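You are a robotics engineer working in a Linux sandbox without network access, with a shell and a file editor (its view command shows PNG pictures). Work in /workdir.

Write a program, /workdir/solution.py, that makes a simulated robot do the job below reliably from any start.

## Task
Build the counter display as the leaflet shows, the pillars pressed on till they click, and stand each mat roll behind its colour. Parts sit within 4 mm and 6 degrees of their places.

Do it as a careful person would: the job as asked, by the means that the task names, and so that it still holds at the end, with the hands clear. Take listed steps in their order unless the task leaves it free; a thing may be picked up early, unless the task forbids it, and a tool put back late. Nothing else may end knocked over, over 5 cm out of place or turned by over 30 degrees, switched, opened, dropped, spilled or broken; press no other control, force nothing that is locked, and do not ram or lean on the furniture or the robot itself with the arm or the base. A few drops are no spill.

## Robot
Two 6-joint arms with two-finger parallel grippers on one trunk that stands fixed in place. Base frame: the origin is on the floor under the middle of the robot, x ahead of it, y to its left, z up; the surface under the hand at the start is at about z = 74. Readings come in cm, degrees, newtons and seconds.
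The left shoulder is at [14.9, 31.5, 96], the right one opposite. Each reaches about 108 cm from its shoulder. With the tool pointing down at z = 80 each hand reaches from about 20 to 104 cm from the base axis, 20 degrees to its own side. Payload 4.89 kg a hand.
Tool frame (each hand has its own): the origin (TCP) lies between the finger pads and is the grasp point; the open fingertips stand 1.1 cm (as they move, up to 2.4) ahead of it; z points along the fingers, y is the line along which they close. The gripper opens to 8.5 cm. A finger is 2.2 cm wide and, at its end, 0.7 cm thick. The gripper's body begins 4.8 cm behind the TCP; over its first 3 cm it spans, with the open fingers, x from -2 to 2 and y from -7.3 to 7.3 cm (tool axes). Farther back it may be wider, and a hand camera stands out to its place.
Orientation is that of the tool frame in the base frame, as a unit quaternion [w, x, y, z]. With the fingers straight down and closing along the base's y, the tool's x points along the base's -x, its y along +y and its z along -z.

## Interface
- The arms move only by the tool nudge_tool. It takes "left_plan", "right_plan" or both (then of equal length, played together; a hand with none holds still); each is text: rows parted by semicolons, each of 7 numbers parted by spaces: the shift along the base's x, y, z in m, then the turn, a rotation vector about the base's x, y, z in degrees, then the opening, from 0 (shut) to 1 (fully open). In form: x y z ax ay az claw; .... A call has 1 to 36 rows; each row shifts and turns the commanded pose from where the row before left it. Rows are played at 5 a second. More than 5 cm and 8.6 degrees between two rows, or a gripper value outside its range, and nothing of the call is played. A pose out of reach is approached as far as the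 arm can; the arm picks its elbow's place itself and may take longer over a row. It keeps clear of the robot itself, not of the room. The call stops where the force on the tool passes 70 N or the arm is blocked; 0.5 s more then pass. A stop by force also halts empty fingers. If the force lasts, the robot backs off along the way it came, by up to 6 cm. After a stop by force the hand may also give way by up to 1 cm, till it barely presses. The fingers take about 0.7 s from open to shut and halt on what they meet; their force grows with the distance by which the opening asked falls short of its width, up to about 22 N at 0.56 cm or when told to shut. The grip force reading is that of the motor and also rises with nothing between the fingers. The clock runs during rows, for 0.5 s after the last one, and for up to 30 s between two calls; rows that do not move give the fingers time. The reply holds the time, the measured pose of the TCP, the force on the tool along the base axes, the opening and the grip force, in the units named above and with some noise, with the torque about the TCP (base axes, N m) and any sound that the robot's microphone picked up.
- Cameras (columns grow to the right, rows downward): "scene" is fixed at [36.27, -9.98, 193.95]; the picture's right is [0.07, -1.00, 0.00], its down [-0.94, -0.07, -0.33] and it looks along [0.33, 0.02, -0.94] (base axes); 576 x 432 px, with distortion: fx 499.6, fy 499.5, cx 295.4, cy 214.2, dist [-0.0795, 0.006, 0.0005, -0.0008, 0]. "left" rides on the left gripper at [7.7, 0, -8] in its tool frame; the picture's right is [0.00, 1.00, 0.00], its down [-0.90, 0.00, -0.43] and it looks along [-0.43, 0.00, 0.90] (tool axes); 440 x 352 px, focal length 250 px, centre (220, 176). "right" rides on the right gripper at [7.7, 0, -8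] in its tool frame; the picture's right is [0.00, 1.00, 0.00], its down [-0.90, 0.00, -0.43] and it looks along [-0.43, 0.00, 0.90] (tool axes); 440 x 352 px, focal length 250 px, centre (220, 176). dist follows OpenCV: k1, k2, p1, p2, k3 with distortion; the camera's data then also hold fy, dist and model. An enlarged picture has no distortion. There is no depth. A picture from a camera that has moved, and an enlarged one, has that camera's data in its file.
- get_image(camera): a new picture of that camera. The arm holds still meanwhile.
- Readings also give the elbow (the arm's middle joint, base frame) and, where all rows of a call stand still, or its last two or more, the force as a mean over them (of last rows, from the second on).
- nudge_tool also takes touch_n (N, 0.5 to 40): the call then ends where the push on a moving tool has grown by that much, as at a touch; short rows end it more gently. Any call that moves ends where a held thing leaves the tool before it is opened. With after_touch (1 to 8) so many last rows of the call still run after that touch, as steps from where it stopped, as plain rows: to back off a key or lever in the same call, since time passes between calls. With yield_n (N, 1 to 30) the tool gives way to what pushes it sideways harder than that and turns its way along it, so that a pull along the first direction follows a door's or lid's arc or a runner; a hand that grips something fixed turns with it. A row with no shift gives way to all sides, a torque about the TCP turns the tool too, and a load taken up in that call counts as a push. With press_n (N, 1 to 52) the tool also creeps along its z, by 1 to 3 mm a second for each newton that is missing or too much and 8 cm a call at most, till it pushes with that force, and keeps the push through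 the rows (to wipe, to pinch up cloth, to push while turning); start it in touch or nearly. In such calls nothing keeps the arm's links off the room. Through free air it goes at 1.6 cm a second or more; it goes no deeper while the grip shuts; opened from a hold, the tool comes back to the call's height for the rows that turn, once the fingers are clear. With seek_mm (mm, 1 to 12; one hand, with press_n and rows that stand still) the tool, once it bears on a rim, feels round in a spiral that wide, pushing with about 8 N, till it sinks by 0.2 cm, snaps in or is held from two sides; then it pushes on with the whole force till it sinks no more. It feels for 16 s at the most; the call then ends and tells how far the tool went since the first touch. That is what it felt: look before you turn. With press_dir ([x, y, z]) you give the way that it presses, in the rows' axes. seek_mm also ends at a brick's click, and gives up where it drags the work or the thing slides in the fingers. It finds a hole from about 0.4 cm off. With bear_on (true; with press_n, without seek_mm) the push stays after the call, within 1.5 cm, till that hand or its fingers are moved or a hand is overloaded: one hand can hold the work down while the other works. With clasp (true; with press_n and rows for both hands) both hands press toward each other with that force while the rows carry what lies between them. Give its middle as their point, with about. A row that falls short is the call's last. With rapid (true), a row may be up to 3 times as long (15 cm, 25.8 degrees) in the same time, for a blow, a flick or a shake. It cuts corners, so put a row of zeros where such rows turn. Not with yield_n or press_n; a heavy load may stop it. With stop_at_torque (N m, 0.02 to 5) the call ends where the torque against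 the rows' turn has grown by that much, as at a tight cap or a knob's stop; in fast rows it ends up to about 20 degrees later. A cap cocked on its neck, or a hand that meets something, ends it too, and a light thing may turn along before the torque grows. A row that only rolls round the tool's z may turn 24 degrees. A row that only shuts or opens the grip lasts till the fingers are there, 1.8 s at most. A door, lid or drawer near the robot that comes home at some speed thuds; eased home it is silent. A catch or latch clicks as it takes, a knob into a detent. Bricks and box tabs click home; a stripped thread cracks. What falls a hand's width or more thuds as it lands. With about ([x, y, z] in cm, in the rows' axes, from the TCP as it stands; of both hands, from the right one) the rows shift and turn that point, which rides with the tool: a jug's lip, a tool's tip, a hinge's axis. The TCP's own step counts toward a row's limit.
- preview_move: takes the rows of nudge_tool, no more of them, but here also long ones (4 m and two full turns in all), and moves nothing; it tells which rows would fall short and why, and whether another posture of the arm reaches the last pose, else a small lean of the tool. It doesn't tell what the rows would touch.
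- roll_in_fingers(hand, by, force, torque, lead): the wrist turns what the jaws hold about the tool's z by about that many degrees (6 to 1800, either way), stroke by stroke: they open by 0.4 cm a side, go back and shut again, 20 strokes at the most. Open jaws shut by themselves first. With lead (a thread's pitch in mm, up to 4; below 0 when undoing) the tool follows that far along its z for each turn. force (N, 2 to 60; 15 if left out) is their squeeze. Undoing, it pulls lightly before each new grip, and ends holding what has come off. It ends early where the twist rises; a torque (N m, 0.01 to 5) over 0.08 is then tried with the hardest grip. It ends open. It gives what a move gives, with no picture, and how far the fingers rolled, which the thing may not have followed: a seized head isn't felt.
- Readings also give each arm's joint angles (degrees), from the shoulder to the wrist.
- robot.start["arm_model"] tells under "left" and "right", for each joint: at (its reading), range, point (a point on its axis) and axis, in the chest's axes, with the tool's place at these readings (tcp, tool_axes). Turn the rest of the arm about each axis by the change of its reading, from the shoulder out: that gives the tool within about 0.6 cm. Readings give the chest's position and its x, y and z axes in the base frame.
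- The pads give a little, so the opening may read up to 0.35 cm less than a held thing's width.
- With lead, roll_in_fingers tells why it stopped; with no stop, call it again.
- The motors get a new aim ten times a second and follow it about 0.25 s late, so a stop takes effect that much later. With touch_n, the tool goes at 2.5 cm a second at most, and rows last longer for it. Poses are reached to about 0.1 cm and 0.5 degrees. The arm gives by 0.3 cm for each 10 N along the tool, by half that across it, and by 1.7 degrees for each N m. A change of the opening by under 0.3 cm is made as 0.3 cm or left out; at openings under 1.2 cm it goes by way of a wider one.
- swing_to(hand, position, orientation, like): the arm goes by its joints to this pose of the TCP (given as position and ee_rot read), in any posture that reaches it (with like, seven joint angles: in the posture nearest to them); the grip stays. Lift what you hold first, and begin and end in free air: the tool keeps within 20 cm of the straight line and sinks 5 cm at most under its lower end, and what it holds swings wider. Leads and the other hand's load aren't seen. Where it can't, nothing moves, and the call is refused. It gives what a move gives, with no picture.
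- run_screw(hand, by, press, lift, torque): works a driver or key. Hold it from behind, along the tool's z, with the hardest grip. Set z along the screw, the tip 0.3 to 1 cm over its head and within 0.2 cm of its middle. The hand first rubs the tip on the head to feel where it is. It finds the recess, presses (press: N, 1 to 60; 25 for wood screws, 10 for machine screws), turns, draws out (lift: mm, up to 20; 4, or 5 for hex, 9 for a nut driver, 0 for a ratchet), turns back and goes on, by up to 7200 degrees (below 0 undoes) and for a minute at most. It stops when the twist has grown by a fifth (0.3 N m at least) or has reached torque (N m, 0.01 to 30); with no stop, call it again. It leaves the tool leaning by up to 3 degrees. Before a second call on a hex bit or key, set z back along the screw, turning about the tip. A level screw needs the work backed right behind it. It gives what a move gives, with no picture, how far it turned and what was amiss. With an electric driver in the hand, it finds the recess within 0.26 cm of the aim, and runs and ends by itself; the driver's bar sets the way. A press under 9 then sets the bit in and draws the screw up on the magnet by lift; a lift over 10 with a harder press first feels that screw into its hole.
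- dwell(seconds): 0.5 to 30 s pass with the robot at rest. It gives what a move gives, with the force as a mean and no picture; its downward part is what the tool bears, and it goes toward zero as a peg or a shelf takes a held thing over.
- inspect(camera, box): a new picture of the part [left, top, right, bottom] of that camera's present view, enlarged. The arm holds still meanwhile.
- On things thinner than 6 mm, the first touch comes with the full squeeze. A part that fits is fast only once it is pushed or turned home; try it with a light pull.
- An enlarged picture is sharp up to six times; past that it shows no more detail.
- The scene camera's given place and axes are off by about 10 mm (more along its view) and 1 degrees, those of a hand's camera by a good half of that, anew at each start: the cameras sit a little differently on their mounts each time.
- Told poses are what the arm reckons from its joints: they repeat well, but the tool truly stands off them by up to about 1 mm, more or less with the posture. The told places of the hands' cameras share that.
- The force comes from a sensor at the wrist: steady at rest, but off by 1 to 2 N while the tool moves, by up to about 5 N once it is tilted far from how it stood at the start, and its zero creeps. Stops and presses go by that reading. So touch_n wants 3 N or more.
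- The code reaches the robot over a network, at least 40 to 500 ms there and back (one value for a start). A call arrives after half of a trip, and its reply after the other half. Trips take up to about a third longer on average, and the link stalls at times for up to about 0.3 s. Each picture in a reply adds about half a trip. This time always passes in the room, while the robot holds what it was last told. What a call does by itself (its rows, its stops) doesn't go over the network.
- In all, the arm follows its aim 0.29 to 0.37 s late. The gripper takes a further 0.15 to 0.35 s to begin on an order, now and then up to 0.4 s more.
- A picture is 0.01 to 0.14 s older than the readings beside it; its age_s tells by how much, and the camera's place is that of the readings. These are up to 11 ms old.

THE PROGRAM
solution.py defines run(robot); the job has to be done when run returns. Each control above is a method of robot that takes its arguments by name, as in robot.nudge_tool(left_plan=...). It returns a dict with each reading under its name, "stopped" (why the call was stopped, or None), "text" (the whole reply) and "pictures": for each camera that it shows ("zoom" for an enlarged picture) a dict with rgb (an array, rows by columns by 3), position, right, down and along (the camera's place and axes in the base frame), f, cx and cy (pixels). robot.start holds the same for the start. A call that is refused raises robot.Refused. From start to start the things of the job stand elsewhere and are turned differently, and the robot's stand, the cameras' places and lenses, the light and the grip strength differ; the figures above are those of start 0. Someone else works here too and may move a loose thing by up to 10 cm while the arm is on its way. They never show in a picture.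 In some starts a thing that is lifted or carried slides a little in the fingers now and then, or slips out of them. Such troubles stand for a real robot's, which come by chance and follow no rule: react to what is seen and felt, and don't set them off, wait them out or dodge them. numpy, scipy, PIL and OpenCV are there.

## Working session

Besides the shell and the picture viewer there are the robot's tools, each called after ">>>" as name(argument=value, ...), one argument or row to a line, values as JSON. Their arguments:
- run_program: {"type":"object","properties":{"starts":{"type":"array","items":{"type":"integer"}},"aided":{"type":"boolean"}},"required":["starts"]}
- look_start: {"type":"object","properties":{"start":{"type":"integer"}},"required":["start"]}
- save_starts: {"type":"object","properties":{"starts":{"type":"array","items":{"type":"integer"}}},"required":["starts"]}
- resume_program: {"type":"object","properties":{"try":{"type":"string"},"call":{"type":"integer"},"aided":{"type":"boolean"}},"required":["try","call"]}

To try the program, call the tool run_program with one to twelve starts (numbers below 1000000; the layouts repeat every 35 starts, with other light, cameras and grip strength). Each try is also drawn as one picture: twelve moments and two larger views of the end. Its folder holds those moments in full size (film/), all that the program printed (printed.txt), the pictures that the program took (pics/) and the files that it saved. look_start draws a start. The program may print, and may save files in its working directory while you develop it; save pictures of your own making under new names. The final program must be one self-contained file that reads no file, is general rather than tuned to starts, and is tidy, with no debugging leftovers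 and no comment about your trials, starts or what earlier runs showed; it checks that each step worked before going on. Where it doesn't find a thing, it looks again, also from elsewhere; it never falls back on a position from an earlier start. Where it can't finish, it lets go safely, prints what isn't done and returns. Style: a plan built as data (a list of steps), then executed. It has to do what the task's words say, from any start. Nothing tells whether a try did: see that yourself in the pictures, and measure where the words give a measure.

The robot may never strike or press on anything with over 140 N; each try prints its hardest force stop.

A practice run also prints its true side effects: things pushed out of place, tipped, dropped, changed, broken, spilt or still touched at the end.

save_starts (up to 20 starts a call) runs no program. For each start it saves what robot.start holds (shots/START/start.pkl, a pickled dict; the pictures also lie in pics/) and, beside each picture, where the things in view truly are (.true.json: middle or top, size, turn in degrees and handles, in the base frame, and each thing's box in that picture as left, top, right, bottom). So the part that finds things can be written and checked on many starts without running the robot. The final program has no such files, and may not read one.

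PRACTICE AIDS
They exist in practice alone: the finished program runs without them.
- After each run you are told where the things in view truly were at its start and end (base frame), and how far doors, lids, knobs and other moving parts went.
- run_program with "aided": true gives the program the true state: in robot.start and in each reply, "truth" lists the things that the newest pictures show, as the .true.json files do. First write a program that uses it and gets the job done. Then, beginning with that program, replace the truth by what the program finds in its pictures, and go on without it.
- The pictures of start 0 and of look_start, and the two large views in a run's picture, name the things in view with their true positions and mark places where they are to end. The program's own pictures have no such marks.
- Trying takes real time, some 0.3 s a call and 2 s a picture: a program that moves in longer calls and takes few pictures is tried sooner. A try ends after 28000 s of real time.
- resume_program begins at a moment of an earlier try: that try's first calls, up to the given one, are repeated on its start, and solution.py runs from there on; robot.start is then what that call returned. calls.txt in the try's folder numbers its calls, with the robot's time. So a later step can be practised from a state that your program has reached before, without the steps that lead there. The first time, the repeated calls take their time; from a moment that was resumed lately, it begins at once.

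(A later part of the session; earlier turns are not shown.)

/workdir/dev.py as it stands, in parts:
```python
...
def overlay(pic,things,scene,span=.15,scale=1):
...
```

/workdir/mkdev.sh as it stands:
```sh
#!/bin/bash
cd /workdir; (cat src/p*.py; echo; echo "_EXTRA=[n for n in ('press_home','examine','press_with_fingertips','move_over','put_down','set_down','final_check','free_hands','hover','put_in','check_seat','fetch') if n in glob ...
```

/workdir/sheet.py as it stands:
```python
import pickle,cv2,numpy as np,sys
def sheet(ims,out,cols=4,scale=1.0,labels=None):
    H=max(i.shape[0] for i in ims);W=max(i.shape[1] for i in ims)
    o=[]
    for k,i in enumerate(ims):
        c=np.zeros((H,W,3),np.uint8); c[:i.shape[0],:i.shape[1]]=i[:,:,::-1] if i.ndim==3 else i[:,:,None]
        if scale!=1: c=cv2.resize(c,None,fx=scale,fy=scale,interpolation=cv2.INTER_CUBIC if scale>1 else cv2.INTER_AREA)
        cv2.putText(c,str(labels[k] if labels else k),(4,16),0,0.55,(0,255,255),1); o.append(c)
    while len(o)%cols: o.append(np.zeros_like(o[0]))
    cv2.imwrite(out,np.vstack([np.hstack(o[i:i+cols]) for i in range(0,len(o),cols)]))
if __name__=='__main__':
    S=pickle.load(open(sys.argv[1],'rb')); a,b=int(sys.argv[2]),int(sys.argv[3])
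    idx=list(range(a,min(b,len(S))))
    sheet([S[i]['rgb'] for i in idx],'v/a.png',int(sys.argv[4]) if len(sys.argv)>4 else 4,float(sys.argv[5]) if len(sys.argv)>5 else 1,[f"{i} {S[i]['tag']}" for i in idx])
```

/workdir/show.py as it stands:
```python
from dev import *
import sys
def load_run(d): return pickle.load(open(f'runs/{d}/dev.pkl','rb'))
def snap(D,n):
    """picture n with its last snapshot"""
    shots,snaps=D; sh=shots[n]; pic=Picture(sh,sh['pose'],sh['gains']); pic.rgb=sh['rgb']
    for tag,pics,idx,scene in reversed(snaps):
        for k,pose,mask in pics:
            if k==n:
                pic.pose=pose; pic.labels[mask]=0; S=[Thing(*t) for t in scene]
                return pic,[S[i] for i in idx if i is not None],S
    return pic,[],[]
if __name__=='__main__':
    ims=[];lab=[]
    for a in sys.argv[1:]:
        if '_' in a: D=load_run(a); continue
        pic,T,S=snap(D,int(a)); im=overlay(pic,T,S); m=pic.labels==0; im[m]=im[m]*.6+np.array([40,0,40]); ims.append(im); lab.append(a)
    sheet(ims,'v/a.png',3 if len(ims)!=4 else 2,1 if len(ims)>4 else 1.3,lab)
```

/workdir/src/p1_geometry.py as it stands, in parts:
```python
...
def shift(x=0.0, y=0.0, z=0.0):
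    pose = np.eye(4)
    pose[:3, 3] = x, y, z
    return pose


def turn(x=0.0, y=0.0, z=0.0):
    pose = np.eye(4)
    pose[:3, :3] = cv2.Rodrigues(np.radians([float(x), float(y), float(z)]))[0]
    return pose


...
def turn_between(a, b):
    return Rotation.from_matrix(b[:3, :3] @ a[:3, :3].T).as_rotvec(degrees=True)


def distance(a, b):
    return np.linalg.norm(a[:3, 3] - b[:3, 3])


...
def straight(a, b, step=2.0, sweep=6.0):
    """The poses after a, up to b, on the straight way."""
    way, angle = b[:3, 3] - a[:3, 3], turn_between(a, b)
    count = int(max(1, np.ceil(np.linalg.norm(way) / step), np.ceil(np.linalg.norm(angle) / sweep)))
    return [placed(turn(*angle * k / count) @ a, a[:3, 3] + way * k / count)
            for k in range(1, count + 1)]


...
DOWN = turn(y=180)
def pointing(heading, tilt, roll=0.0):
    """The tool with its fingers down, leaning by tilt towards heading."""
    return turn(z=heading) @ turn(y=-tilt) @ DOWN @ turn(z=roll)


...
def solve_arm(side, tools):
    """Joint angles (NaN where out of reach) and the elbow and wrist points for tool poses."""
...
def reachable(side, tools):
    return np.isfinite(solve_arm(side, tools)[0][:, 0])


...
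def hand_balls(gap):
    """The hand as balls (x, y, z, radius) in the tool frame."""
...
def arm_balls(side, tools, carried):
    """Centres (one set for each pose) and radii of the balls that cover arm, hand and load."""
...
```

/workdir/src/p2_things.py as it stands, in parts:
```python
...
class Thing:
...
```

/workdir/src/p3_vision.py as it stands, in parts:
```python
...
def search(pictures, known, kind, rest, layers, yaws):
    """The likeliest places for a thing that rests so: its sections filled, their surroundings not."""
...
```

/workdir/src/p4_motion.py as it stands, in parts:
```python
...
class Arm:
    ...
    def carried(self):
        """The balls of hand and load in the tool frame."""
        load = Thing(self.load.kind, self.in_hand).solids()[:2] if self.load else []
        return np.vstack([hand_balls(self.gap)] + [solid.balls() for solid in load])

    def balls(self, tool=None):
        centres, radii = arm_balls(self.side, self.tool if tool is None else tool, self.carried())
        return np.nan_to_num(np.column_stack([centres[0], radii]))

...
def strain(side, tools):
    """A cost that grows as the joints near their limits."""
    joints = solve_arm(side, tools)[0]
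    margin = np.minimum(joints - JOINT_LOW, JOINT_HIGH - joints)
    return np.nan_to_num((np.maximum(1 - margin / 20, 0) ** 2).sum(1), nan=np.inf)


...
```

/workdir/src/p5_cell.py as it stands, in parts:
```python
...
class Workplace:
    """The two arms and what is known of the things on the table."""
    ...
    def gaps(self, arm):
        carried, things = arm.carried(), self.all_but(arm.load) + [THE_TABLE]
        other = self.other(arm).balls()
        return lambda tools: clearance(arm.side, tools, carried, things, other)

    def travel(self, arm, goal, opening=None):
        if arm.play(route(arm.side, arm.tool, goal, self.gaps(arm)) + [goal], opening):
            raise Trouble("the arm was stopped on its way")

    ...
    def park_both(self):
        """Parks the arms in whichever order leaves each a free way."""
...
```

View /workdir/v/a.png

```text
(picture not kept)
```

```bash
cd /workdir && cut -c1-250 runs/019_start18/log.txt | sed -n '25,75p'
```

```text
 191.4 #77    sight True pic 22 inhand [.02 -.01 -.01] [-.17 -.38 .02] sup 0.89 carrier [.01 -.09] -0.04 sup 0.93 err [-.08 .02 .03] tilt 0.4/0 | err [0 -.13 0] yaw -0.3
 195.7 #79    . r 9    p [91.87, -15.73, 81.22] F [0.8, 0.5, 1.6] gap 1.99
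 197.6 #80    . r 20  heard snap p [91.91, -15.72, 81.06] F [-2.4, 0.9, 1.7] gap 1.99
 197.6 #80   press_home -> True
 202.6 #84    CHECK pic 23 off [-.05 .12 .12] [-.02 -.68 -.21] sup 0.95 carrier 0.92 err [-.15 -.03 .07] tilt 0.7/0
 202.6 #84  STEP pillar 4 on its stud
 202.6 #84    PICK pillar right grip 4 tilt 15 at [82.83 -20.55 74] cost 0.0
 206.0 #86     settle pillar True pic 24 moved [-.06 -.03 0] sup 0.88 err [-.03 .01 .05] tilt 0.0/0
 209.8 #88     . r 5 None   p [82.62, -20.5, 79.07] F [0.3, 0.7, 0.5] gap 3.74
 216.3 #93    sight True pic 25 inhand [.03 -.02 -.01] [-.23 -.44 .04] sup 0.89 carrier [-.01 .03] 0.19 sup 0.93 err [-.10 .01 .01] tilt 0.7/0 | err [-.11 -.05 0] yaw 0.1
 220.7 #95    . r 9    p [80.58, -14.55, 81.19] F [0.5, 1.0, 2.5] gap 1.99
 222.5 #96    . r 20  heard snap p [80.55, -14.54, 81.06] F [-2.1, 1.7, 1.9] gap 1.99
 222.5 #96   press_home -> True
 227.3 #100   CHECK pic 26 off [-.05 .13 .13] [0 -.76 .08] sup 0.94 carrier 0.92 err [-.19 -.02 .08] tilt 0.8/0
 227.3 #100 STEP the deck on the pillars
 227.3 #100    PICK deck right grip 27 tilt -45 at [96.14 -39.09 74] cost 0.6
 233.6 #102     settle deck False pic 27 moved [0 0 0] sup 0.09 err [2.94 5.21 0] yaw -1.4 tilt 0.0/0
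 233.6 #102     !! pick_up Trouble the deck is not where it was
 233.6 #102 free_hands -> 
 273.6 #116  LOCATE True base* 0.90 pill* 0.90 pill* 0.83 pill* 0.91 pill* 0.85 deck 0.48 [1.64 5.59 0] leaf 0.90 card 0.67 red  0.66 pink 0.67 purp 0.66 red  0.60 pink 0.68 purp 0.56 roll 0.93
 273.6 #116 STEP the deck on the pillars
 286.8 #117    PICK deck right grip 32 tilt -15 at [94.84 -38.71 74] cost 1.4
 291.9 #119     settle deck True pic 34 moved [.05 -.08 0] sup 0.66 err [1.69 5.52 0] yaw -0.1 tilt 0.0/0
 295.9 #121     . r 5 None   p [99.29, -43.92, 77.47] F [-0.1, 0.0, -0.8] gap 3.6
 309.5 #128     . r 4    p [87.56, -24.27, 77.47] F [-1.3, 0.7, -1.5] gap 1.47
 314.3 #131    set_down -> 
 314.3 #131   move_over -> 
 314.3 #131   PICK deck right grip 20 tilt 0 at [84 -30.02 74] cost 0.0
 317.2 #133    settle deck True pic 36 moved [-.06 .07 0] sup 0.60 err [-5.86 .05 0] yaw 0.2 tilt 0.1/0
 321.1 #135    . r 5 None   p [83.91, -24.27, 77.21] F [-0.2, 0.7, -0.1] gap 3.64
 334.8 #142   sight True pic 37 inhand [.01 -.03 -.09] [-.78 -.14 -.18] sup 0.54 carrier [.12 0] 0.21 sup 0.96 err [-.57 -5.78 .04] yaw 0.5 tilt 0.8/0 | err [.07 .07 0] yaw 0.1
 339.1 #145   sight True pic 39 inhand [.03 0 -.04] [-.20 -.14 -.08] sup 0.57 carrier [.02 -.05] 0.10 sup 0.90 err [-.63 -5.81 .07] yaw 0.0 tilt 0.3/1 | err [.08 .02 0] yaw 0.2
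 344.5 #147   . r 6 None   p [81.91, -4.15, 84.56] F [0.5, 0.3, 1.7] gap 1.47
 349.3 #152   CHECK pic 41 off [-.28 -.28 -.32] [.24 .09 1.55] sup 0.12 carrier 0.61 err [-.42 -5.83 .58] yaw 1.5 tilt 0.3/26
 349.3 #152   !! check_seat Trouble the deck is not in its seat
 349.3 #152 free_hands -> 
 394.6 #167   settle deck False pic 43 moved [0 0 0] sup 0.14 err [-.42 -5.83 .58] yaw 1.5 tilt 0.3/26
 394.6 #167  LOCATE False base* 0.57 pill* 0.21 pill* 0.14 pill* 0.90 pill* 0.86 leaf 0.89 card 0.69 red  0.62 pink 0.53 purp 0.70 red  0.48 pink 0.51 purp 0.60 roll 0.87
 438.7 #181  LOCATE False base* 0.52 pill* 0.19 pill* 0.18 pill* 0.91 pill* 0.85 leaf 0.87 card 0.67 red  0.67 pink 0.60 purp 0.72 red  0.65 pink 0.60 purp 0.65 roll 0.92
 438.7 #181 STEP the deck on the pillars
 438.7 #181   !! fetch Trouble no deck is to be seen
 438.7 #181 free_hands -> 
 489.9 #195  LOCATE False base* 0.57 pill* 0.19 pill* 0.14 pill* 0.88 pill* 0.85 leaf 0.89 card 0.69 red  0.64 pink 0.55 purp 0.69 red  0.53 pink 0.61 purp 0.57 roll 0.90
 533.9 #209  LOCATE False base* 0.52 pill* 0.16 pill* 0.18 pill* 0.89 pill* 0.85 leaf 0.88 card 0.70 red  0.69 pink 0.61 purp 0.70 red  0.65 pink 0.64 purp 0.65 roll 0.92
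 533.9 #209 STEP the deck on the pillars
 533.9 #209   !! fetch Trouble no deck is to be seen
 533.9 #209 free_hands -> 
 585.4 #223  LOCATE False base* 0.55 pill* 0.17 pill* 0.14 pill* 0.88 pill* 0.86 leaf 0.89 card 0.71 red  0.62 pink 0.52 purp 0.67 red  0.55 pink 0.49 purp 0.56 roll 0.90
 629.5 #237  LOCATE False base* 0.51 pill* 0.14 pill* 0.18 pill* 0.89 pill* 0.84 leaf 0.87 card 0.69 red  0.66 pink 0.59 purp 0.72 red  0.66 pink 0.60 purp 0.63 roll 0.92
 629.5 #237 STEP the deck on the pillars
 629.5 #237   !! fetch Trouble no deck is to be seen
```

```bash
cd /workdir && cut -c1-230 runs/019_start5/log.txt | sed -n '30,62p'; echo; cut -c1-250 runs/019_start9/log.txt
```

```text
 216.1 #85    . l 20  heard snap p [83.96, -6.15, 81.85] F [1.7, 0.5, 0.6] gap 1.97
 216.1 #85   press_home -> True
 220.8 #89    CHECK pic 25 off [-.08 .02 .06] [.04 -1.10 .04] sup 0.93 carrier 0.92 err [.06 0 .01] tilt 1.1/0
 220.8 #89  STEP pillar 4 on its stud
 233.5 #92     settle pillar True pic 26 moved [0 0 0] sup 0.95 err [-.03 -.04 0] tilt 90.0/90
 233.5 #92    examine -> 
 239.6 #93    PICK pillar left grip 10 tilt 45 at [67.67 -22.18 75] cost 0.3
 247.1 #95     settle pillar True pic 27 moved [.12 .06 0] sup 0.94 err [.09 .02 0] tilt 90.0/90
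 251.1 #97     . l 5 None   p [62.01, -23.05, 76.71] F [1.0, 0.0, -0.5] gap 3.77
 261.5 #102   sight True pic 28 inhand [.01 .05 -.02] [.57 -.12 -.62] sup 0.91 carrier [.03 .02] -0.47 sup 0.96 err [.10 .01 .03] tilt 0.8/1 | err [.18 .01 0] yaw -0.4
 265.5 #104   . l 9    p [70.21, 9.33, 82.81] F [1.7, 0.3, -1.5] gap 2.0
 266.8 #106   sight True pic 29 inhand [-.01 0 .01] [-.10 .41 .09] sup 0.92 carrier [-.04 -.03] 0.14 sup 0.95 err [.13 -.02 .03] tilt 0.8/1 | err [.14 -.02 0] yaw -0.2
 270.6 #108   . l 9    p [70.15, 9.25, 81.96] F [2.3, 0.1, -0.3] gap 2.0
 272.5 #109   . l 20  heard snap p [70.03, 9.28, 81.8] F [3.1, -0.2, 0.1] gap 1.97
 272.5 #109  press_home -> True
 277.5 #113   CHECK pic 30 off [-.07 0 .08] [.05 -1.49 -.15] sup 0.95 carrier 0.96 err [-.04 .06 .03] tilt 1.5/0
 277.5 #113 STEP the deck on the pillars
 282.7 #114   PICK deck right grip 21 tilt -0 at [79.02 -31.42 74] cost 0.2
 287.7 #116    settle deck True pic 31 moved [.08 .06 0] sup 0.96 err [0 -.06 0] yaw -0.5 tilt 0.0/0
 291.7 #118    . r 5 None   p [84.73, -30.6, 77.23] F [-0.4, 0.8, -0.3] gap 3.57
 308.3 #125   sight True pic 32 inhand [.03 -.04 .01] [.19 .49 -.02] sup 0.87 carrier [-.23 -.08] 0.00 sup 0.93 err [-.09 -.09 -.03] yaw 0.2 tilt 0.9/1 | err [-.12 -.10 0] yaw -0.1
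 311.7 #128   sight True pic 34 inhand [.01 0 0] [-.02 .03 .03] sup 0.94 carrier [.04 -.01] -0.05 sup 0.89 err [-.06 -.05 .01] yaw -0.3 tilt 0.3/1 | err [-.08 -.10 0] yaw -0.1
 315.7 #130   . r 6 None   p [78.44, 0.96, 87.15] F [0.1, 0.4, -1.4] gap 1.48
 317.1 #133   sight True pic 36 inhand [0 0 0] [.02 -.02 -.01] sup 0.92 carrier [.01 .02] -0.01 sup 0.89 err [-.12 -.04 .04] yaw -0.3 tilt 0.6/1 | err [-.08 -.08 0] yaw -0.1
 321.5 #135   . r 6 None   p [78.46, 1.03, 86.75] F [-0.1, 0.1, -1.4] gap 1.48
 322.8 #138   sight True pic 38 inhand [0 0 0] [.03 0 0] sup 0.93 carrier [.02 .03] 0.05 sup 0.90 err [-.02 0 .07] yaw -0.4 tilt 0.4/1 | err [-.05 -.05 0] yaw -0.1
 328.0 #141   . r 6 None   p [78.47, 0.99, 87.21] F [-0.2, 0.1, -1.4] gap 1.48
 328.9 #144   sight True pic 40 inhand [0 0 0] [-.03 .02 .03] sup 0.92 carrier [-.04 -.02] -0.05 sup 0.87 err [-.08 -.07 .03] yaw 0.0 tilt 0.3/0 | err [-.09 -.08 0] yaw -0.1
 334.2 #147   . r 6 None   p [78.26, 0.99, 85.96] F [2.9, 2.3, 1.6] gap 1.48
 335.6 #150   sight True pic 42 inhand [0 0 .01] [-.04 -.03 .03] sup 0.92 carrier [-.08 -.03] -0.01 sup 0.87 err [-.08 -.10 .03] yaw -0.3 tilt 0.6/0 | err [-.07 -.10 0] yaw -0.1
 338.2 #153   sight True pic 44 inhand [0 0 .01] [-.06 -.01 0] sup 0.94 carrier [0 -.01] 0.04 sup 0.88 err [-.08 -.11 0] yaw -0.3 tilt 0.1/0 | err [-.07 -.11 0] yaw -0.1
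 342.9 #156   . r 6 None   p [78.38, 1.06, 87.25] F [-0.5, -0.2, -1.4] gap 1.48
 344.2 #159   sight True pic 46 inhand [0 0 0] [0 .02 0] sup 0.91 carrier [-.03 -.01] -0.00 sup 0.89 err [-.03 -.11 -.02] yaw -0.1 tilt 0.0/0 | err [-.09 -.12 0] yaw -0.1

  76.9 #32   LOCATE True base* 0.98 deck 0.98 leaf 0.87 [.34 .11 -.05] card 0.71 red  0.75 pink 0.69 purp 0.69 red  0.66 pink 0.73 purp 0.78 roll 0.93 pill 0.95 pill 0.88 pill 0.86 pill 0.86
  76.9 #32  STEP pillar 1 on its stud
 110.4 #33    PICK pillar left grip 5 tilt 30 at [78.70 -25.30 74] cost 0.0
 118.0 #35     settle pillar True pic 14 moved [-.05 -.01 0] sup 0.95 err [.05 0 .05] tilt 0.0/0
 121.9 #37     . l 5 None   p [78.47, -25.11, 78.98] F [-0.1, -0.6, -1.1] gap 3.81
 130.9 #42    sight True pic 15 inhand [-.06 .02 .11] [.21 -.12 -.12] sup 0.90 carrier [.10 -.02] 0.08 sup 0.95 err [.13 0 -.06] tilt 0.3/0 | err [.08 -.01 0] yaw 0.2
 135.3 #44    . l 9    p [101.26, 20.63, 81.09] F [0.2, -0.5, 0.5] gap 2.01
 137.3 #45    . l 20  heard snap p [101.28, 20.67, 80.97] F [0.4, -0.5, 0.5] gap 2.01
 137.3 #45   press_home -> True
 142.3 #49    CHECK pic 16 off [-.03 .01 .06] [-.07 -1.40 -.01] sup 0.94 carrier 0.94 err [-.12 -.02 .01] tilt 1.4/0
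 142.3 #49  STEP pillar 2 on its stud
 142.3 #49    PICK pillar left grip 5 tilt 30 at [77.81 -10.61 74] cost 0.1
 147.3 #51     settle pillar True pic 17 moved [-.07 -.02 0] sup 0.90 err [.04 -.02 .05] tilt 0.0/0
 151.5 #53     . l 5 None   p [77.69, -10.29, 79.0] F [-0.1, -0.6, -0.5] gap 3.84
 159.8 #58    sight True pic 18 inhand [-.04 .01 .07] [.02 -.01 0] sup 0.90 carrier [-.01 -.05] -0.01 sup 0.94 err [.11 -.08 -.06] tilt 0.0/0 | err [.01 -.06 0] yaw 0.2
 164.3 #60    . l 9    p [100.91, 9.33, 81.13] F [0.3, -0.2, 0.1] gap 2.01
 166.2 #61    . l 20  heard snap p [100.95, 9.38, 81.0] F [-0.7, 0.2, 0.7] gap 2.01
 166.2 #61   press_home -> True
 171.5 #65    CHECK pic 19 off [1.21 .32 .01] [-.20 -.39 .19] sup 0.95 carrier 0.63 err [0 -.06 -.04] tilt 0.4/0
 171.5 #65    !! check_seat Trouble the pillar does not sit right
 171.5 #65  free_hands -> 
 213.2 #79   LOCATE True base* 0.92 pill* 0.88 deck 0.97 leaf 0.86 card 0.65 red  0.70 pink 0.76 purp 0.66 red  0.71 pink 0.75 purp 0.72 roll 0.93 pill 0.91 pill 0.91 pill 0.88
 213.2 #79  STEP pillar 2 on its stud
 213.2 #79    PICK pillar left grip 5 tilt 30 at [101.18 9.22 76.01] cost 0.0
 224.7 #81     settle pillar True pic 26 moved [.14 0 0] sup 0.95 err [0 -.06 -.04] tilt 0.4/0
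 228.7 #83     . l 5 None   p [100.9, 9.27, 80.99] F [-0.9, -0.1, -0.8] gap 3.84
 235.4 #88    sight False pic 27 inhand [.01 .02 .25] [.26 -7.55 -.12] sup 0.89 carrier [0 0] 0.00 sup 0.00 err [.53 -.19 -.22] tilt 7.0/12 | err [-1.51 -1.01 -2.40] yaw 7.2
 239.6 #91    settle base False pic 28 moved [0 0 0] sup 0.00 err [-1.51 -1.01 -2.40] yaw 7.2 tilt 0.0/12
 239.6 #91    !! put_in Trouble the display is not where it was
 239.6 #91      !! travel Trouble the pose is out of reach
 239.6 #91      !! travel Trouble the pose is out of reach
 239.6 #91      !! travel Trouble the pose is out of reach
 239.6 #91      !! travel Trouble the pose is out of reach
 243.2 #92  . l 4    p [100.88, 9.4, 93.92] F [0.3, -0.2, -6.2] gap 2.01
 245.9 #93  . l None None heard thud p [100.87, 9.4, 93.96] F [-0.5, -0.2, -1.4] gap 2.37
 255.4 #96  END real 204s cpu 47s pics 30
```

```bash
cd /workdir && python3 show.py 019_start9 18 19 019_start5 34 35; sed -n '128,132p' runs/019_start5/calls.txt | cut -c1-600
```

```text
128 312.0 s inspect
129 314.7 s nudge_tool
130 315.7 s nudge_tool
131 317.1 s nudge_tool
132 317.1 s inspect
```

View /workdir/v/a.png

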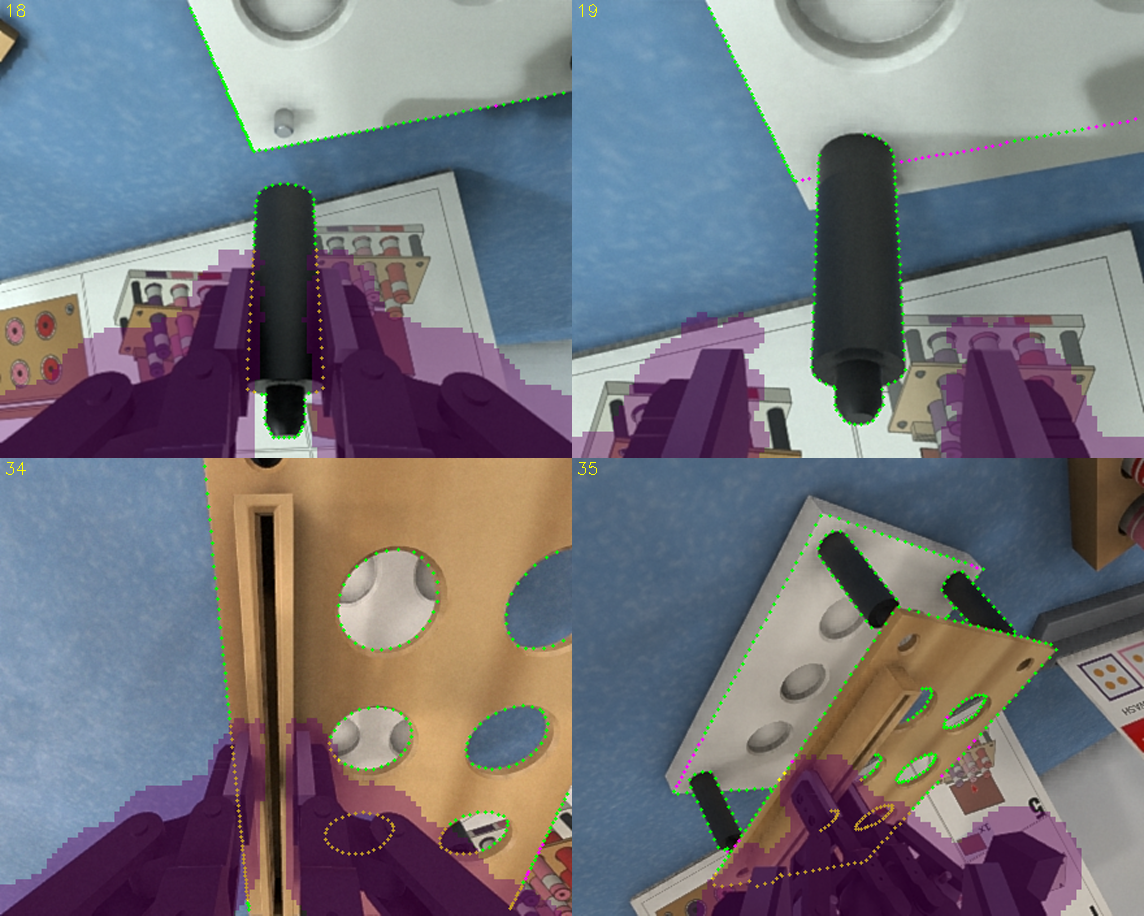

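View /workdir/runs/019_start5/film.png

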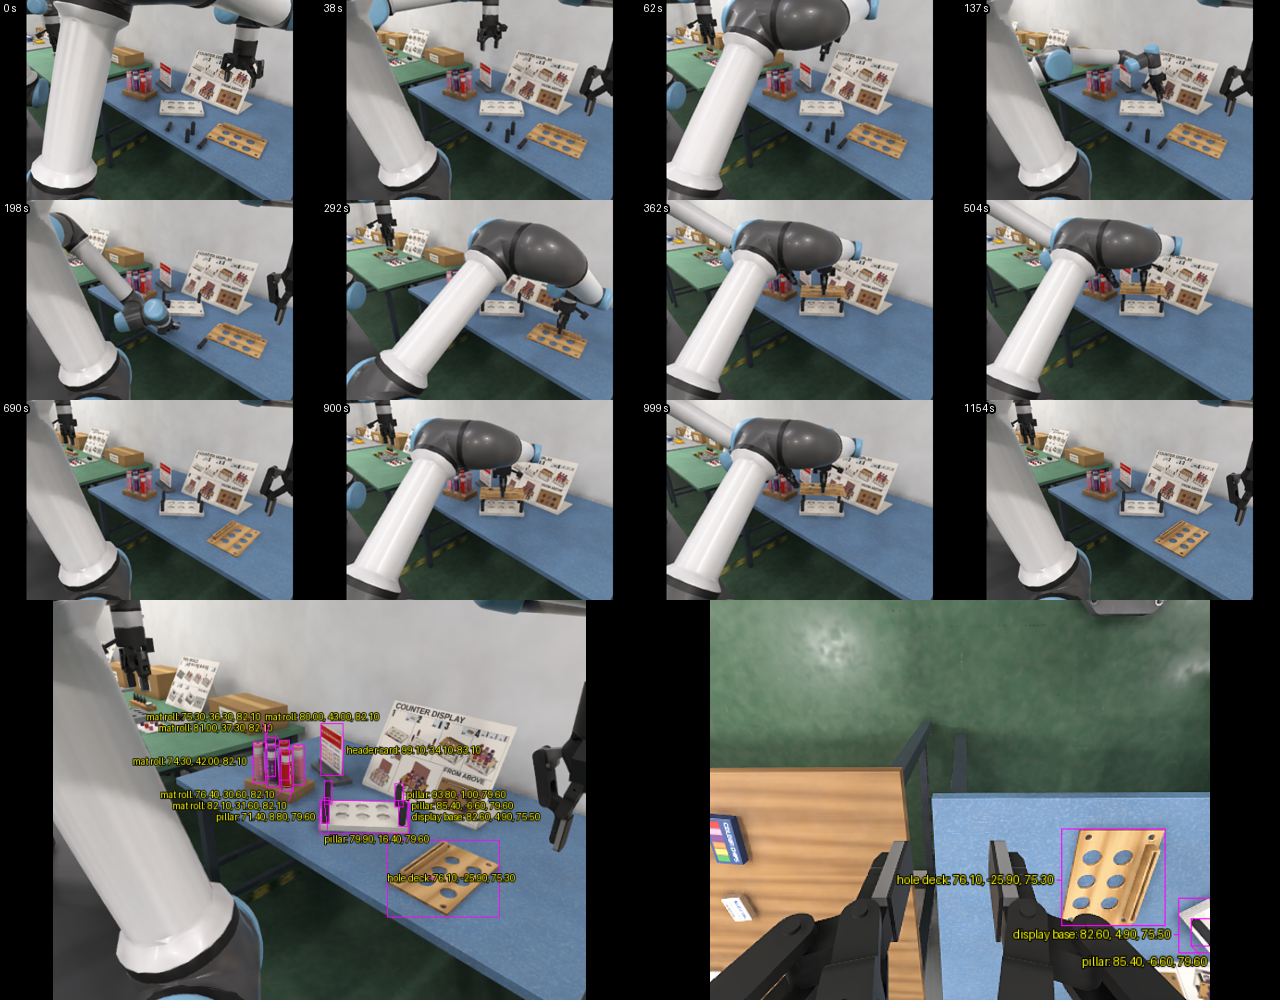

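```bash
cd /workdir && cat > solution.py <<'EOF'
def run(robot):
    s = robot.start
    print({k: v for k, v in s.items() if 'position' in k or 'rot' in k or 'joint' in k})
    plan = "; ".join(["0 0 -0.005 0 0 0 0"] * 6)
    print(robot.preview_move(right_plan=plan)["text"])
    r = robot.nudge_tool(right_plan=plan, touch_n=6)
    print(r["text"]); print([k for k in r])
EOF
```

```text
(no output)
```

>>> resume_program(
  try="019_start5",
  call=129,
)

```text
start 5: the program ran to its end; ended at 316 s after 2 calls; force stops 0; side effects: cd deck is still touched; picture: runs/020_start5/film.png
truly, at the start (base frame, cm): display base middle [82.7, 4.9, 75.5], turned 132.0 degrees; mat roll middle [81.0, 37.3, 82.1], turned 71.0 degrees; mat roll middle [76.4, 30.6, 82.1], turned 121.0 degrees; header card middle [99.1, 34.1, 83.1], turned -110.0 degrees; mat roll middle [74.3, 42.0, 82.1], turned -79.0 degrees; mat roll middle [82.1, 31.6, 82.1], turned 171.0 degrees; hole deck middle [79.1, -31.3, 75.3], turned -82.0 degrees; mat roll middle [80.0, 43.0, 82.1], turned -29.0 degrees; mat roll middle [75.3, 36.3, 82.1], turned 21.0 degrees; pillar middle [63.4, -3.7, 75.0], turned -150.0 degrees; pillar middle [68.3, -14.4, 77.5], turned -74.0 degrees; pillar middle [64.2, -22.7, 75.0], turned -171.0 degrees; pillar middle [61.9, -16.4, 77.5], turned -110.0 degrees
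truly, at the end (base frame, cm): display base middle [82.7, 4.9, 75.5], turned 132.0 degrees; mat roll middle [81.0, 37.3, 82.1], turned 71.0 degrees; mat roll middle [76.4, 30.6, 82.1], turned 121.0 degrees; header card middle [99.1, 34.1, 83.1], turned -110.0 degrees; mat roll middle [74.3, 42.0, 82.1], turned -79.0 degrees; mat roll middle [82.1, 31.6, 82.1], turned 171.0 degrees; hole deck middle [82.7, 4.8, 85.2], turned 132.0 degrees; mat roll middle [80.0, 43.0, 82.1], turned -29.0 degrees; mat roll middle [75.3, 36.3, 82.1], turned 21.0 degrees; pillar middle [85.4, -6.6, 79.6], turned 163.0 degrees; pillar middle [93.9, 1.0, 79.6], turned -38.0 degrees; pillar middle [71.5, 8.8, 79.6], turned 162.0 degrees; leaflet middle [110.0, -0.3, 87.3], turned -91.0 degrees; roll holder middle [78.2, 36.8, 75.6], turned -79.0 degrees; card holder middle [99.1, 34.1, 75.7], turned -110.0 degrees
{'left_position': [56.85, 0.65, 100.85], 'left_ee_rot': [0.323, 0.165, 0.911, 0.193], 'left_joint angles': [40.3, 21.5, 0.0, 102.0, 148.9, 127.5, 10.9], 'right_position': [78.44, 1.06, 87.23], 'right_ee_rot': [0.006, 0.408, 0.913, 0.001], 'right_joint angles': [21.7, 55.1, 0.0, 48.2, 103.8, 90.5, 69.9], "right joints allow a turn about the tool's z of": [100.0, -240.0], 'chest position': [-0.0, 0.0, 96.01]}
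right hand would fall short: row 1, 2, 3, 4, 5, 6 (row 1: the arm would meet the other arm; short by 0.4 cm and 0.0 degrees; no clear posture reaches the last pose from here; it does with the tool turned by [15.0, -1.0, 0.0] degrees about the base axes)
clock: 315.8
left_position: [56.85, 0.64, 100.85]
left_ee_rot: [0.323, 0.165, 0.911, 0.193]
left_wrist_force: [0.8, 0.1, -1.0]
left_torque: [0.02, -0.05, -0.02]
left_finger_gap: 3.77
left_grasp_force: 0.1
left_joint angles: [40.3, 21.5, 0.0, 102.0, 148.9, 127.5, 10.9]
left_elbow: [17.39, 31.4, 135.5]
right_position: [78.45, 0.95, 87.12]
right_ee_rot: [0.006, 0.408, 0.913, 0.001]
right_wrist_force: [-0.2, 0.0, -1.4]
right_torque: [-0.03, 0.03, 0.01]
right_finger_gap: 1.48
right_grasp_force: 35.8
right_joint angles: [21.6, 55.0, 0.0, 48.5, 104.0, 90.5, 69.9]
right_elbow: [38.1, -28.51, 120.4]
right hand out of reach, approached as far as the arm can: row 1 (row 1: the arm would meet the other arm; short by 0.4 cm and 0.0 degrees)
right joints allow a turn about the tool's z of: [100.0, -240.0]
chest position: [-0.0, 0.0, 96.01]
chest axes: [[1.0, 0.0, 0.0], [0.0, 1.0, 0.0], [0.0, 0.0, 1.0]]
['stopped', 'text', 'clock', 'left_position', 'left_ee_rot', 'left_wrist_force', 'left_torque', 'left_finger_gap', 'left_grasp_force', 'left_joint angles', 'left_elbow', 'right_position', 'right_ee_rot', 'right_wrist_force', 'right_torque', 'right_finger_gap', 'right_grasp_force', 'right_joint angles', 'right_elbow', 'right hand out of reach, approached as far as the arm can', "right joints allow a turn about the tool's z of", 'chest position', 'chest axes', 'pictures']
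```

```bash
cd /workdir && ./mkdev.sh && cat dev.py | head -30; cat > t25.py <<'EOF'
from dev import *
def T(p,q):
    t=shift(*p); w,x,y,z=q; t[:3,:3]=Rotation.from_quat([x,y,z,w]).as_matrix(); return t
L=T([56.85,.65,100.85],[0.323, 0.165, 0.911, 0.193]); R=T([78.44,1.06,87.23],[0.006, 0.408, 0.913, 0.001])
cl,rl=arm_balls('left',L,hand_balls(3.8)); cr,rr=arm_balls('right',R,hand_balls(1.5))
d=cdist(cl[0],cr[0])-rl[:,None]-rr[None]
i,j=np.unravel_index(d.argmin(),d.shape); print(d.min(),i,len(rl),j,cl[0][i],rl[i],cr[0][j],rr[j])
print(solve_arm('left',L),solve_arm('right',R))
EOF
python3 t25.py
```

```text
import glob,pickle,time,numpy as np,cv2
from sheet import sheet
np.set_printoptions(precision=2,suppress=True,linewidth=170)
exec(''.join(open(f).read() for f in sorted(glob.glob('/workdir/src/p*.py'))))
STARTS=(1,2,3,5,6,9,10,11,14,17,18,22)
def told(shot):
    T=np.eye(4); u,_,v=np.linalg.svd(np.column_stack([shot['right'],shot['down'],shot['along']])); T[:3,:3]=u@v; T[:3,3]=shot['position']; return T
def dataset(s):
    S=pickle.load(open(f'/workdir/runs/008_start{s}/shots.pkl','rb')); P=[]
    for side in('right','left'):
        q=[p for p in S if p['side']==side]
        off=np.mean([(told(p)@inv(CAMERA))[:3,3]-p['p'] for p in q],0)
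        for p in q:
            cam=shift(*-off)@told(p); pic=Picture(p,cam,np.ones(3,np.float32)); pic.side=side; pic.tag=p['tag']; pic.rgb=p['rgb']; pic.told=cam.copy()
            b=hand_balls(p['gap']); b[:,:3]=apply(cam@inv(CAMERA),b[:,:3]); pic.blot(b,0.5); P.append(pic)
    T={(t['name'],tuple(t['centre'])):t for p in S for t in p['truth']}
    return P,list(T.values())
PAL=np.zeros((256,3),np.uint8)
for k,c in zip((TABLE,FLOOR,WHITE,DARK,WOOD,RED,PINK,PURPLE),((90,130,220),(0,120,0),(255,255,255),(60,60,60),(220,160,60),(255,0,0),(255,150,200),(130,0,200))): PAL[k]=c
def overlay(pic,things,scene,span=.15,scale=1):
    im=cv2.resize(pic.rgb,None,fx=scale,fy=scale,interpolation=cv2.INTER_CUBIC)
    for t in things:
        if t.kind=='card holder': continue
        P,N,C=expected_edges(pic,t,scene)
        if not len(P): continue
        o,seen=measure_edges(pic,P,N,C,span)
        for u,a,b in zip(pic.project(P)[0],o,seen):
            cv2.circle(im,tuple(np.int32((u+.5)*scale).tolist()),1,(0,255,0) if np.isfinite(a) else (255,0,255) if b else (255,255,0),-1)
    return im
6.329397393293227 26 83 81 [ 53.99  -2.81 110.04] 1.5 [ 66.54  -3.49 111.31] 4.8
(array([[ 40.3 ,  21.51, 101.98, 148.84, 127.55,  11.02]]), array([[[ 17.89,  31.92, 135.54],
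        [ 42.82,  10.78, 113.91],
        [ 34.15,   0.56, 113.91],
        [ 41.05,  -5.29, 118.19]]])) (array([[ 21.7 ,  55.06,  48.23, 103.85,  90.41,  69.85]]), array([[[ 38.37, -29.12, 120.34],
        [ 73.82, -15.01, 111.33],
        [ 68.86,  -2.56, 111.33],
        [ 78.16,   1.13, 111.43]]]))
```

```bash
cd /workdir && cat src/p*.py > solution.py && cat >> solution.py <<'EOF'

def run(robot):
    import re
    work = Workplace(robot); work.things = [Thing("unseen", shift(90, 0, 70) @ turn(z=-90))]
    L, R = work.arms["left"], work.arms["right"]
    rng = np.random.default_rng(0); out = []
    for k in range(8):
        work.park_both()
        while True:
            t = shift(rng.uniform(55, 75), rng.uniform(-5, 15), rng.uniform(100, 115)) @ pointing(rng.uniform(-90, 30), rng.uniform(0, 45), rng.uniform(-180, 180))
            if strain("left", t)[0] < .2 and work.gaps(L)([t])[0] > 3: break
        work.travel(L, t)
        work.travel(R, shift(75, -35, 100) @ DOWN)
        other = L.balls()
        n = 0
        while n < 14:
            g = shift(rng.uniform(65, 100), rng.uniform(-5, 25), rng.uniform(85, 105)) @ pointing(rng.uniform(-30, 90), rng.uniform(0, 45), rng.uniform(-90, 90))
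            way = [straight(R.tool, g, distance(R.tool, g) / 35.5, 100)][0]
            if not reachable("right", way).all(): continue
            c, r = arm_balls("right", way, R.carried())
            d = np.array([cdist(x, other[:, :3]) - r[:, None] - other[:, 3] for x in c])
            gap = d.min((1, 2))
            if gap.min() > 8: continue
            n += 1
            rows = "; ".join(" ".join(f"{v:.5f}" for v in (*(b - a)[:3, 3] / 100, *turn_between(a, b), 1)) for a, b in zip([R.tool] + way, way))
            text = robot.preview_move(right_plan=rows)["text"]
            m = re.search(r"row (\d+): ([^;]*)", text)
            if m and "other arm" in m[2]:
                i = int(m[1]) - 1; a, b = np.unravel_index(d[i].argmin(), d[i].shape)
                out.append((round(gap[i], 1), int(len(r) - a), int(len(other) - b)))
            else: print("none", round(gap.min(), 1), text[:100])
    print(sorted(out))
EOF
```

```text
(no output)
```

>>> resume_program(
  try="019_start5",
  call=1,
)

```text
start 5: the program crashed; ended at 3 s after 0 calls; force stops 0; side effects: none; picture: runs/021_start5/film.png
truly, at the start (base frame, cm): display base middle [82.7, 4.9, 75.5], turned 132.0 degrees; mat roll middle [81.0, 37.3, 82.1], turned 71.0 degrees; mat roll middle [76.4, 30.6, 82.1], turned 121.0 degrees; header card middle [99.1, 34.1, 83.1], turned -110.0 degrees; mat roll middle [74.3, 42.0, 82.1], turned -79.0 degrees; mat roll middle [82.1, 31.6, 82.1], turned 171.0 degrees; hole deck middle [79.1, -31.3, 75.3], turned -82.0 degrees; mat roll middle [80.0, 43.0, 82.1], turned -29.0 degrees; mat roll middle [75.3, 36.3, 82.1], turned 21.0 degrees; pillar middle [63.4, -3.7, 75.0], turned -150.0 degrees; pillar middle [68.3,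 -14.4, 77.5], turned -74.0 degrees; pillar middle [64.2, -22.7, 75.0], turned -171.0 degrees; pillar middle [61.9, -16.4, 77.5], turned -110.0 degrees
truly, at the end (base frame, cm): display base middle [82.7, 4.9, 75.5], turned 132.0 degrees; mat roll middle [81.0, 37.3, 82.1], turned 71.0 degrees; mat roll middle [76.4, 30.6, 82.1], turned 121.0 degrees; header card middle [99.1, 34.1, 83.1], turned -110.0 degrees; mat roll middle [74.3, 42.0, 82.1], turned -79.0 degrees; mat roll middle [82.1, 31.6, 82.1], turned 171.0 degrees; hole deck middle [79.1, -31.3, 75.3], turned -82.0 degrees; mat roll middle [80.0, 43.0, 82.1], turned -29.0 degrees; mat roll middle [75.3, 36.3, 82.1], turned 21.0 degrees; pillar middle [63.4, -3.7, 75.0], turned -150.0 degrees; pillar middle [68.3, -14.4, 77.5], turned -74.0 degrees; pillar middle [64.2, -22.7, 75.0], turned -171.0 degrees; pillar middle [61.9, -16.4, 77.5], turned -110.0 degrees
Traceback (most recent call last):
  File "solution.py", line 1626, in run
    work = Workplace(robot); work.things = [Thing("unseen", shift(90, 0, 70) @ turn(z=-90))]
  File "solution.py", line 999, in __init__
    self.arms = {side: Arm(robot, side) for side in MIRROR}
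                       ~~~^^^^^^^^^^^^^
  File "solution.py", line 671, in __init__
    told_tool = camera_pose(robot.start["pictures"][side]) @ inv(CAMERA)
                            ~~~~~~~~~~~~~~~~~~~~~~~^^^^^^
KeyError: 'right'
```

```bash
cd /workdir && sed -i 's|^    import re$|    import re; robot.start["pictures"] = {s: robot.get_image(camera=s)["pictures"][s] for s in MIRROR}|' solution.py
```

```text
(no output)
```

>>> resume_program(
  try="019_start5",
  call=1,
)

```text
start 5: the program ran to its end; ended at 143 s after 145 calls; force stops 0; side effects: none; picture: runs/022_start5/film.png
truly, at the start (base frame, cm): display base middle [82.7, 4.9, 75.5], turned 132.0 degrees; mat roll middle [81.0, 37.3, 82.1], turned 71.0 degrees; mat roll middle [76.4, 30.6, 82.1], turned 121.0 degrees; header card middle [99.1, 34.1, 83.1], turned -110.0 degrees; mat roll middle [74.3, 42.0, 82.1], turned -79.0 degrees; mat roll middle [82.1, 31.6, 82.1], turned 171.0 degrees; hole deck middle [79.1, -31.3, 75.3], turned -82.0 degrees; mat roll middle [80.0, 43.0, 82.1], turned -29.0 degrees; mat roll middle [75.3, 36.3, 82.1], turned 21.0 degrees; pillar middle [63.4, -3.7, 75.0], turned -150.0 degrees; pillar middle [68.3, -14.4, 77.5], turned -74.0 degrees; pillar middle [64.2, -22.7, 75.0], turned -171.0 degrees; pillar middle [61.9, -16.4, 77.5], turned -110.0 degrees
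truly, at the end (base frame, cm): display base middle [82.7, 4.9, 75.5], turned 132.0 degrees; mat roll middle [81.0, 37.3, 82.1], turned 71.0 degrees; mat roll middle [76.4, 30.6, 82.1], turned 121.0 degrees; header card middle [99.1, 34.1, 83.1], turned -110.0 degrees; mat roll middle [74.3, 42.0, 82.1], turned -79.0 degrees; mat roll middle [82.1, 31.6, 82.1], turned 171.0 degrees; hole deck middle [79.1, -31.3, 75.3], turned -82.0 degrees; mat roll middle [80.0, 43.0, 82.1], turned -29.0 degrees; mat roll middle [75.3, 36.3, 82.1], turned 21.0 degrees; pillar middle [63.4, -3.7, 75.0], turned -150.0 degrees; pillar middle [68.3, -14.4, 77.5], turned -74.0 degrees; pillar middle [64.2, -22.7, 75.0], turned -171.0 degrees; pillar middle [61.9, -16.4, 77.5], turned -110.0 degrees
 reach
none 3.4 every row is in reach
none 5.1 every row is in reach
none 2.9 every row is in reach
none 4.9 every row is in reach
none -1.0 every row is in reach
none 0.2 every row is in reach
none 1.1 every row is in reach
none 3.9 every row is in reach
none 3.8 every row is in reach
none 0.6 every row is in reach
none 2.3 every row is in reach
none 5.5 every row is in reach
none -0.3 every row is in reach
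none 3.7 every row is in reach
none 6.0 every row is in reach
none -0.4 every row is in reach
none 4.7 every row is in reach
none 7.6 every row is in reach
none 2.3 every row is in reach
none -0.8 every row is in reach
none 6.4 every row is in reach
none 3.9 every row is in reach
[(np.float64(-5.1), 21, 30), (np.float64(-4.2), 26, 21), (np.float64(-3.8), 20, 16), (np.float64(-3.6), 21, 27), (np.float64(-3.6), 21, 50), (np.float64(-3.4), 30, 21), (np.float64(-2.9), 21, 59), (np.float64(-2.6), 20, 82), (np.float64(-2.4), 2, 16), (np.float64(-2.4), 2, 60), (np.float64(-2.4), 3, 33), (np.float64(-2.2), 1, 65), (np.float64(-2.2), 1, 65), (np.float64(-2.2), 2, 34), (np.float64(-2.1), 1, 16), (np.float64(-2.1), 1, 65), (np.float64(-2.1), 2, 20), (np.float64(-2.1), 58, 48), (np.float64(-2.0), 2, 16), (np.float64(-2.0), 2, 39), (np.float64(-2.0), 2, 65), (np.float64(-2.0), 3, 35), (np.float64(-1.9), 1, 16), (np.float64(-1.8), 1, 16), (np.float64(-1.8), 1, 34), (np.float64(-1.8), 2, 16), (np.float64(-1.8), 2, 16), (np.float64(-1.8), 2, 37), (np.float64(-1.8), 3, 36), (np.float64(-1.8), 20, 41), (np.float64(-1.7), 2, 36), (np.float64(-1.7), 3, 16), (np.float64(-1.7), 3, 16), (np.float64(-1.7), 16, 37), (np.float64(-1.7), 19, 34), (np.float64(-1.6), 1, 35), (np.float64(-1.6), 2, 36), (np.float64(-1.6), 2, 60), (np.float64(-1.6), 3, 21), (np.float64(-1.6), 17, 66), (np.float64(-1.5), 1, 34), (np.float64(-1.5), 1, 62), (np.float64(-1.5), 3, 36), (np.float64(-1.5), 19, 57), (np.float64(-1.4), 3, 34), (np.float64(-1.4), 3, 57), (np.float64(-1.4), 18, 33), (np.float64(-1.3), 1, 57), (np.float64(-1.3), 1, 82), (np.float64(-1.3), 2, 21), (np.float64(-1.3), 2, 60), (np.float64(-1.3), 19, 16), (np.float64(-1.3), 20, 33), (np.float64(-1.2), 1, 33), (np.float64(-1.2), 2, 79), (np.float64(-1.2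), 57, 80), (np.float64(-1.1), 1, 37), (np.float64(-1.0), 2, 16), (np.float64(-1.0), 2, 35), (np.float64(-1.0), 19, 33), (np.float64(-0.9), 17, 16), (np.float64(-0.7), 19, 57), (np.float64(-0.5), 21, 56), (np.float64(-0.4), 19, 36), (np.float64(-0.3), 1, 52), (np.float64(-0.3), 17, 46)]
```

```bash
cd /workdir && ./mkdev.sh; grep -n "settle card" runs/019_start[23]/log.txt | cut -c1-200 | head; cat > z.py <<'EOF'
from show import *
ims=[]
for a in sys.argv[1:]:
    if '_' in a: D=load_run(a); continue
    pic,T,S=snap(D,int(a)); ims.append(overlay(pic,T,S,scale=2))
sheet(ims,'v/a.png',2,1)
EOF
python3 z.py 019_start3 63 019_start1 62
```

```text
runs/019_start2/log.txt:110: 511.6 #253    settle card True pic 66 moved [.09 -.10 0] sup 0.68 err [.15 -.12 0] yaw 0.4 tilt 0.0/0
runs/019_start2/log.txt:117: 580.2 #274    settle card True pic 73 moved [.21 -.10 0] sup 0.69 err [.23 -.10 0] yaw 0.3 tilt 0.0/0
runs/019_start2/log.txt:124: 648.2 #295    settle card True pic 80 moved [.10 -.11 0] sup 0.68 err [.15 -.16 0] yaw 0.4 tilt 0.0/0
runs/019_start3/log.txt:102: 506.4 #243    settle card False pic 63 moved [0 0 0] sup 0.40 err [-.08 -.09 0] yaw 0.1 tilt 0.0/0
runs/019_start3/log.txt:108: 560.7 #261    settle card False pic 70 moved [0 0 0] sup 0.10 err [-.13 -.08 0] yaw -0.2 tilt 0.0/0
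runs/019_start3/log.txt:114: 614.8 #279    settle card False pic 77 moved [0 0 0] sup 0.39 err [-.10 -.08 0] yaw 0.1 tilt 0.0/0
runs/019_start3/log.txt:120: 668.9 #297    settle card False pic 84 moved [0 0 0] sup 0.38 err [-.09 -.08 0] yaw -0.1 tilt 0.0/0
runs/019_start3/log.txt:126: 723.0 #315    settle card False pic 91 moved [0 0 0] sup 0.33 err [-.11 -.10 0] yaw -0.0 tilt 0.0/0
```

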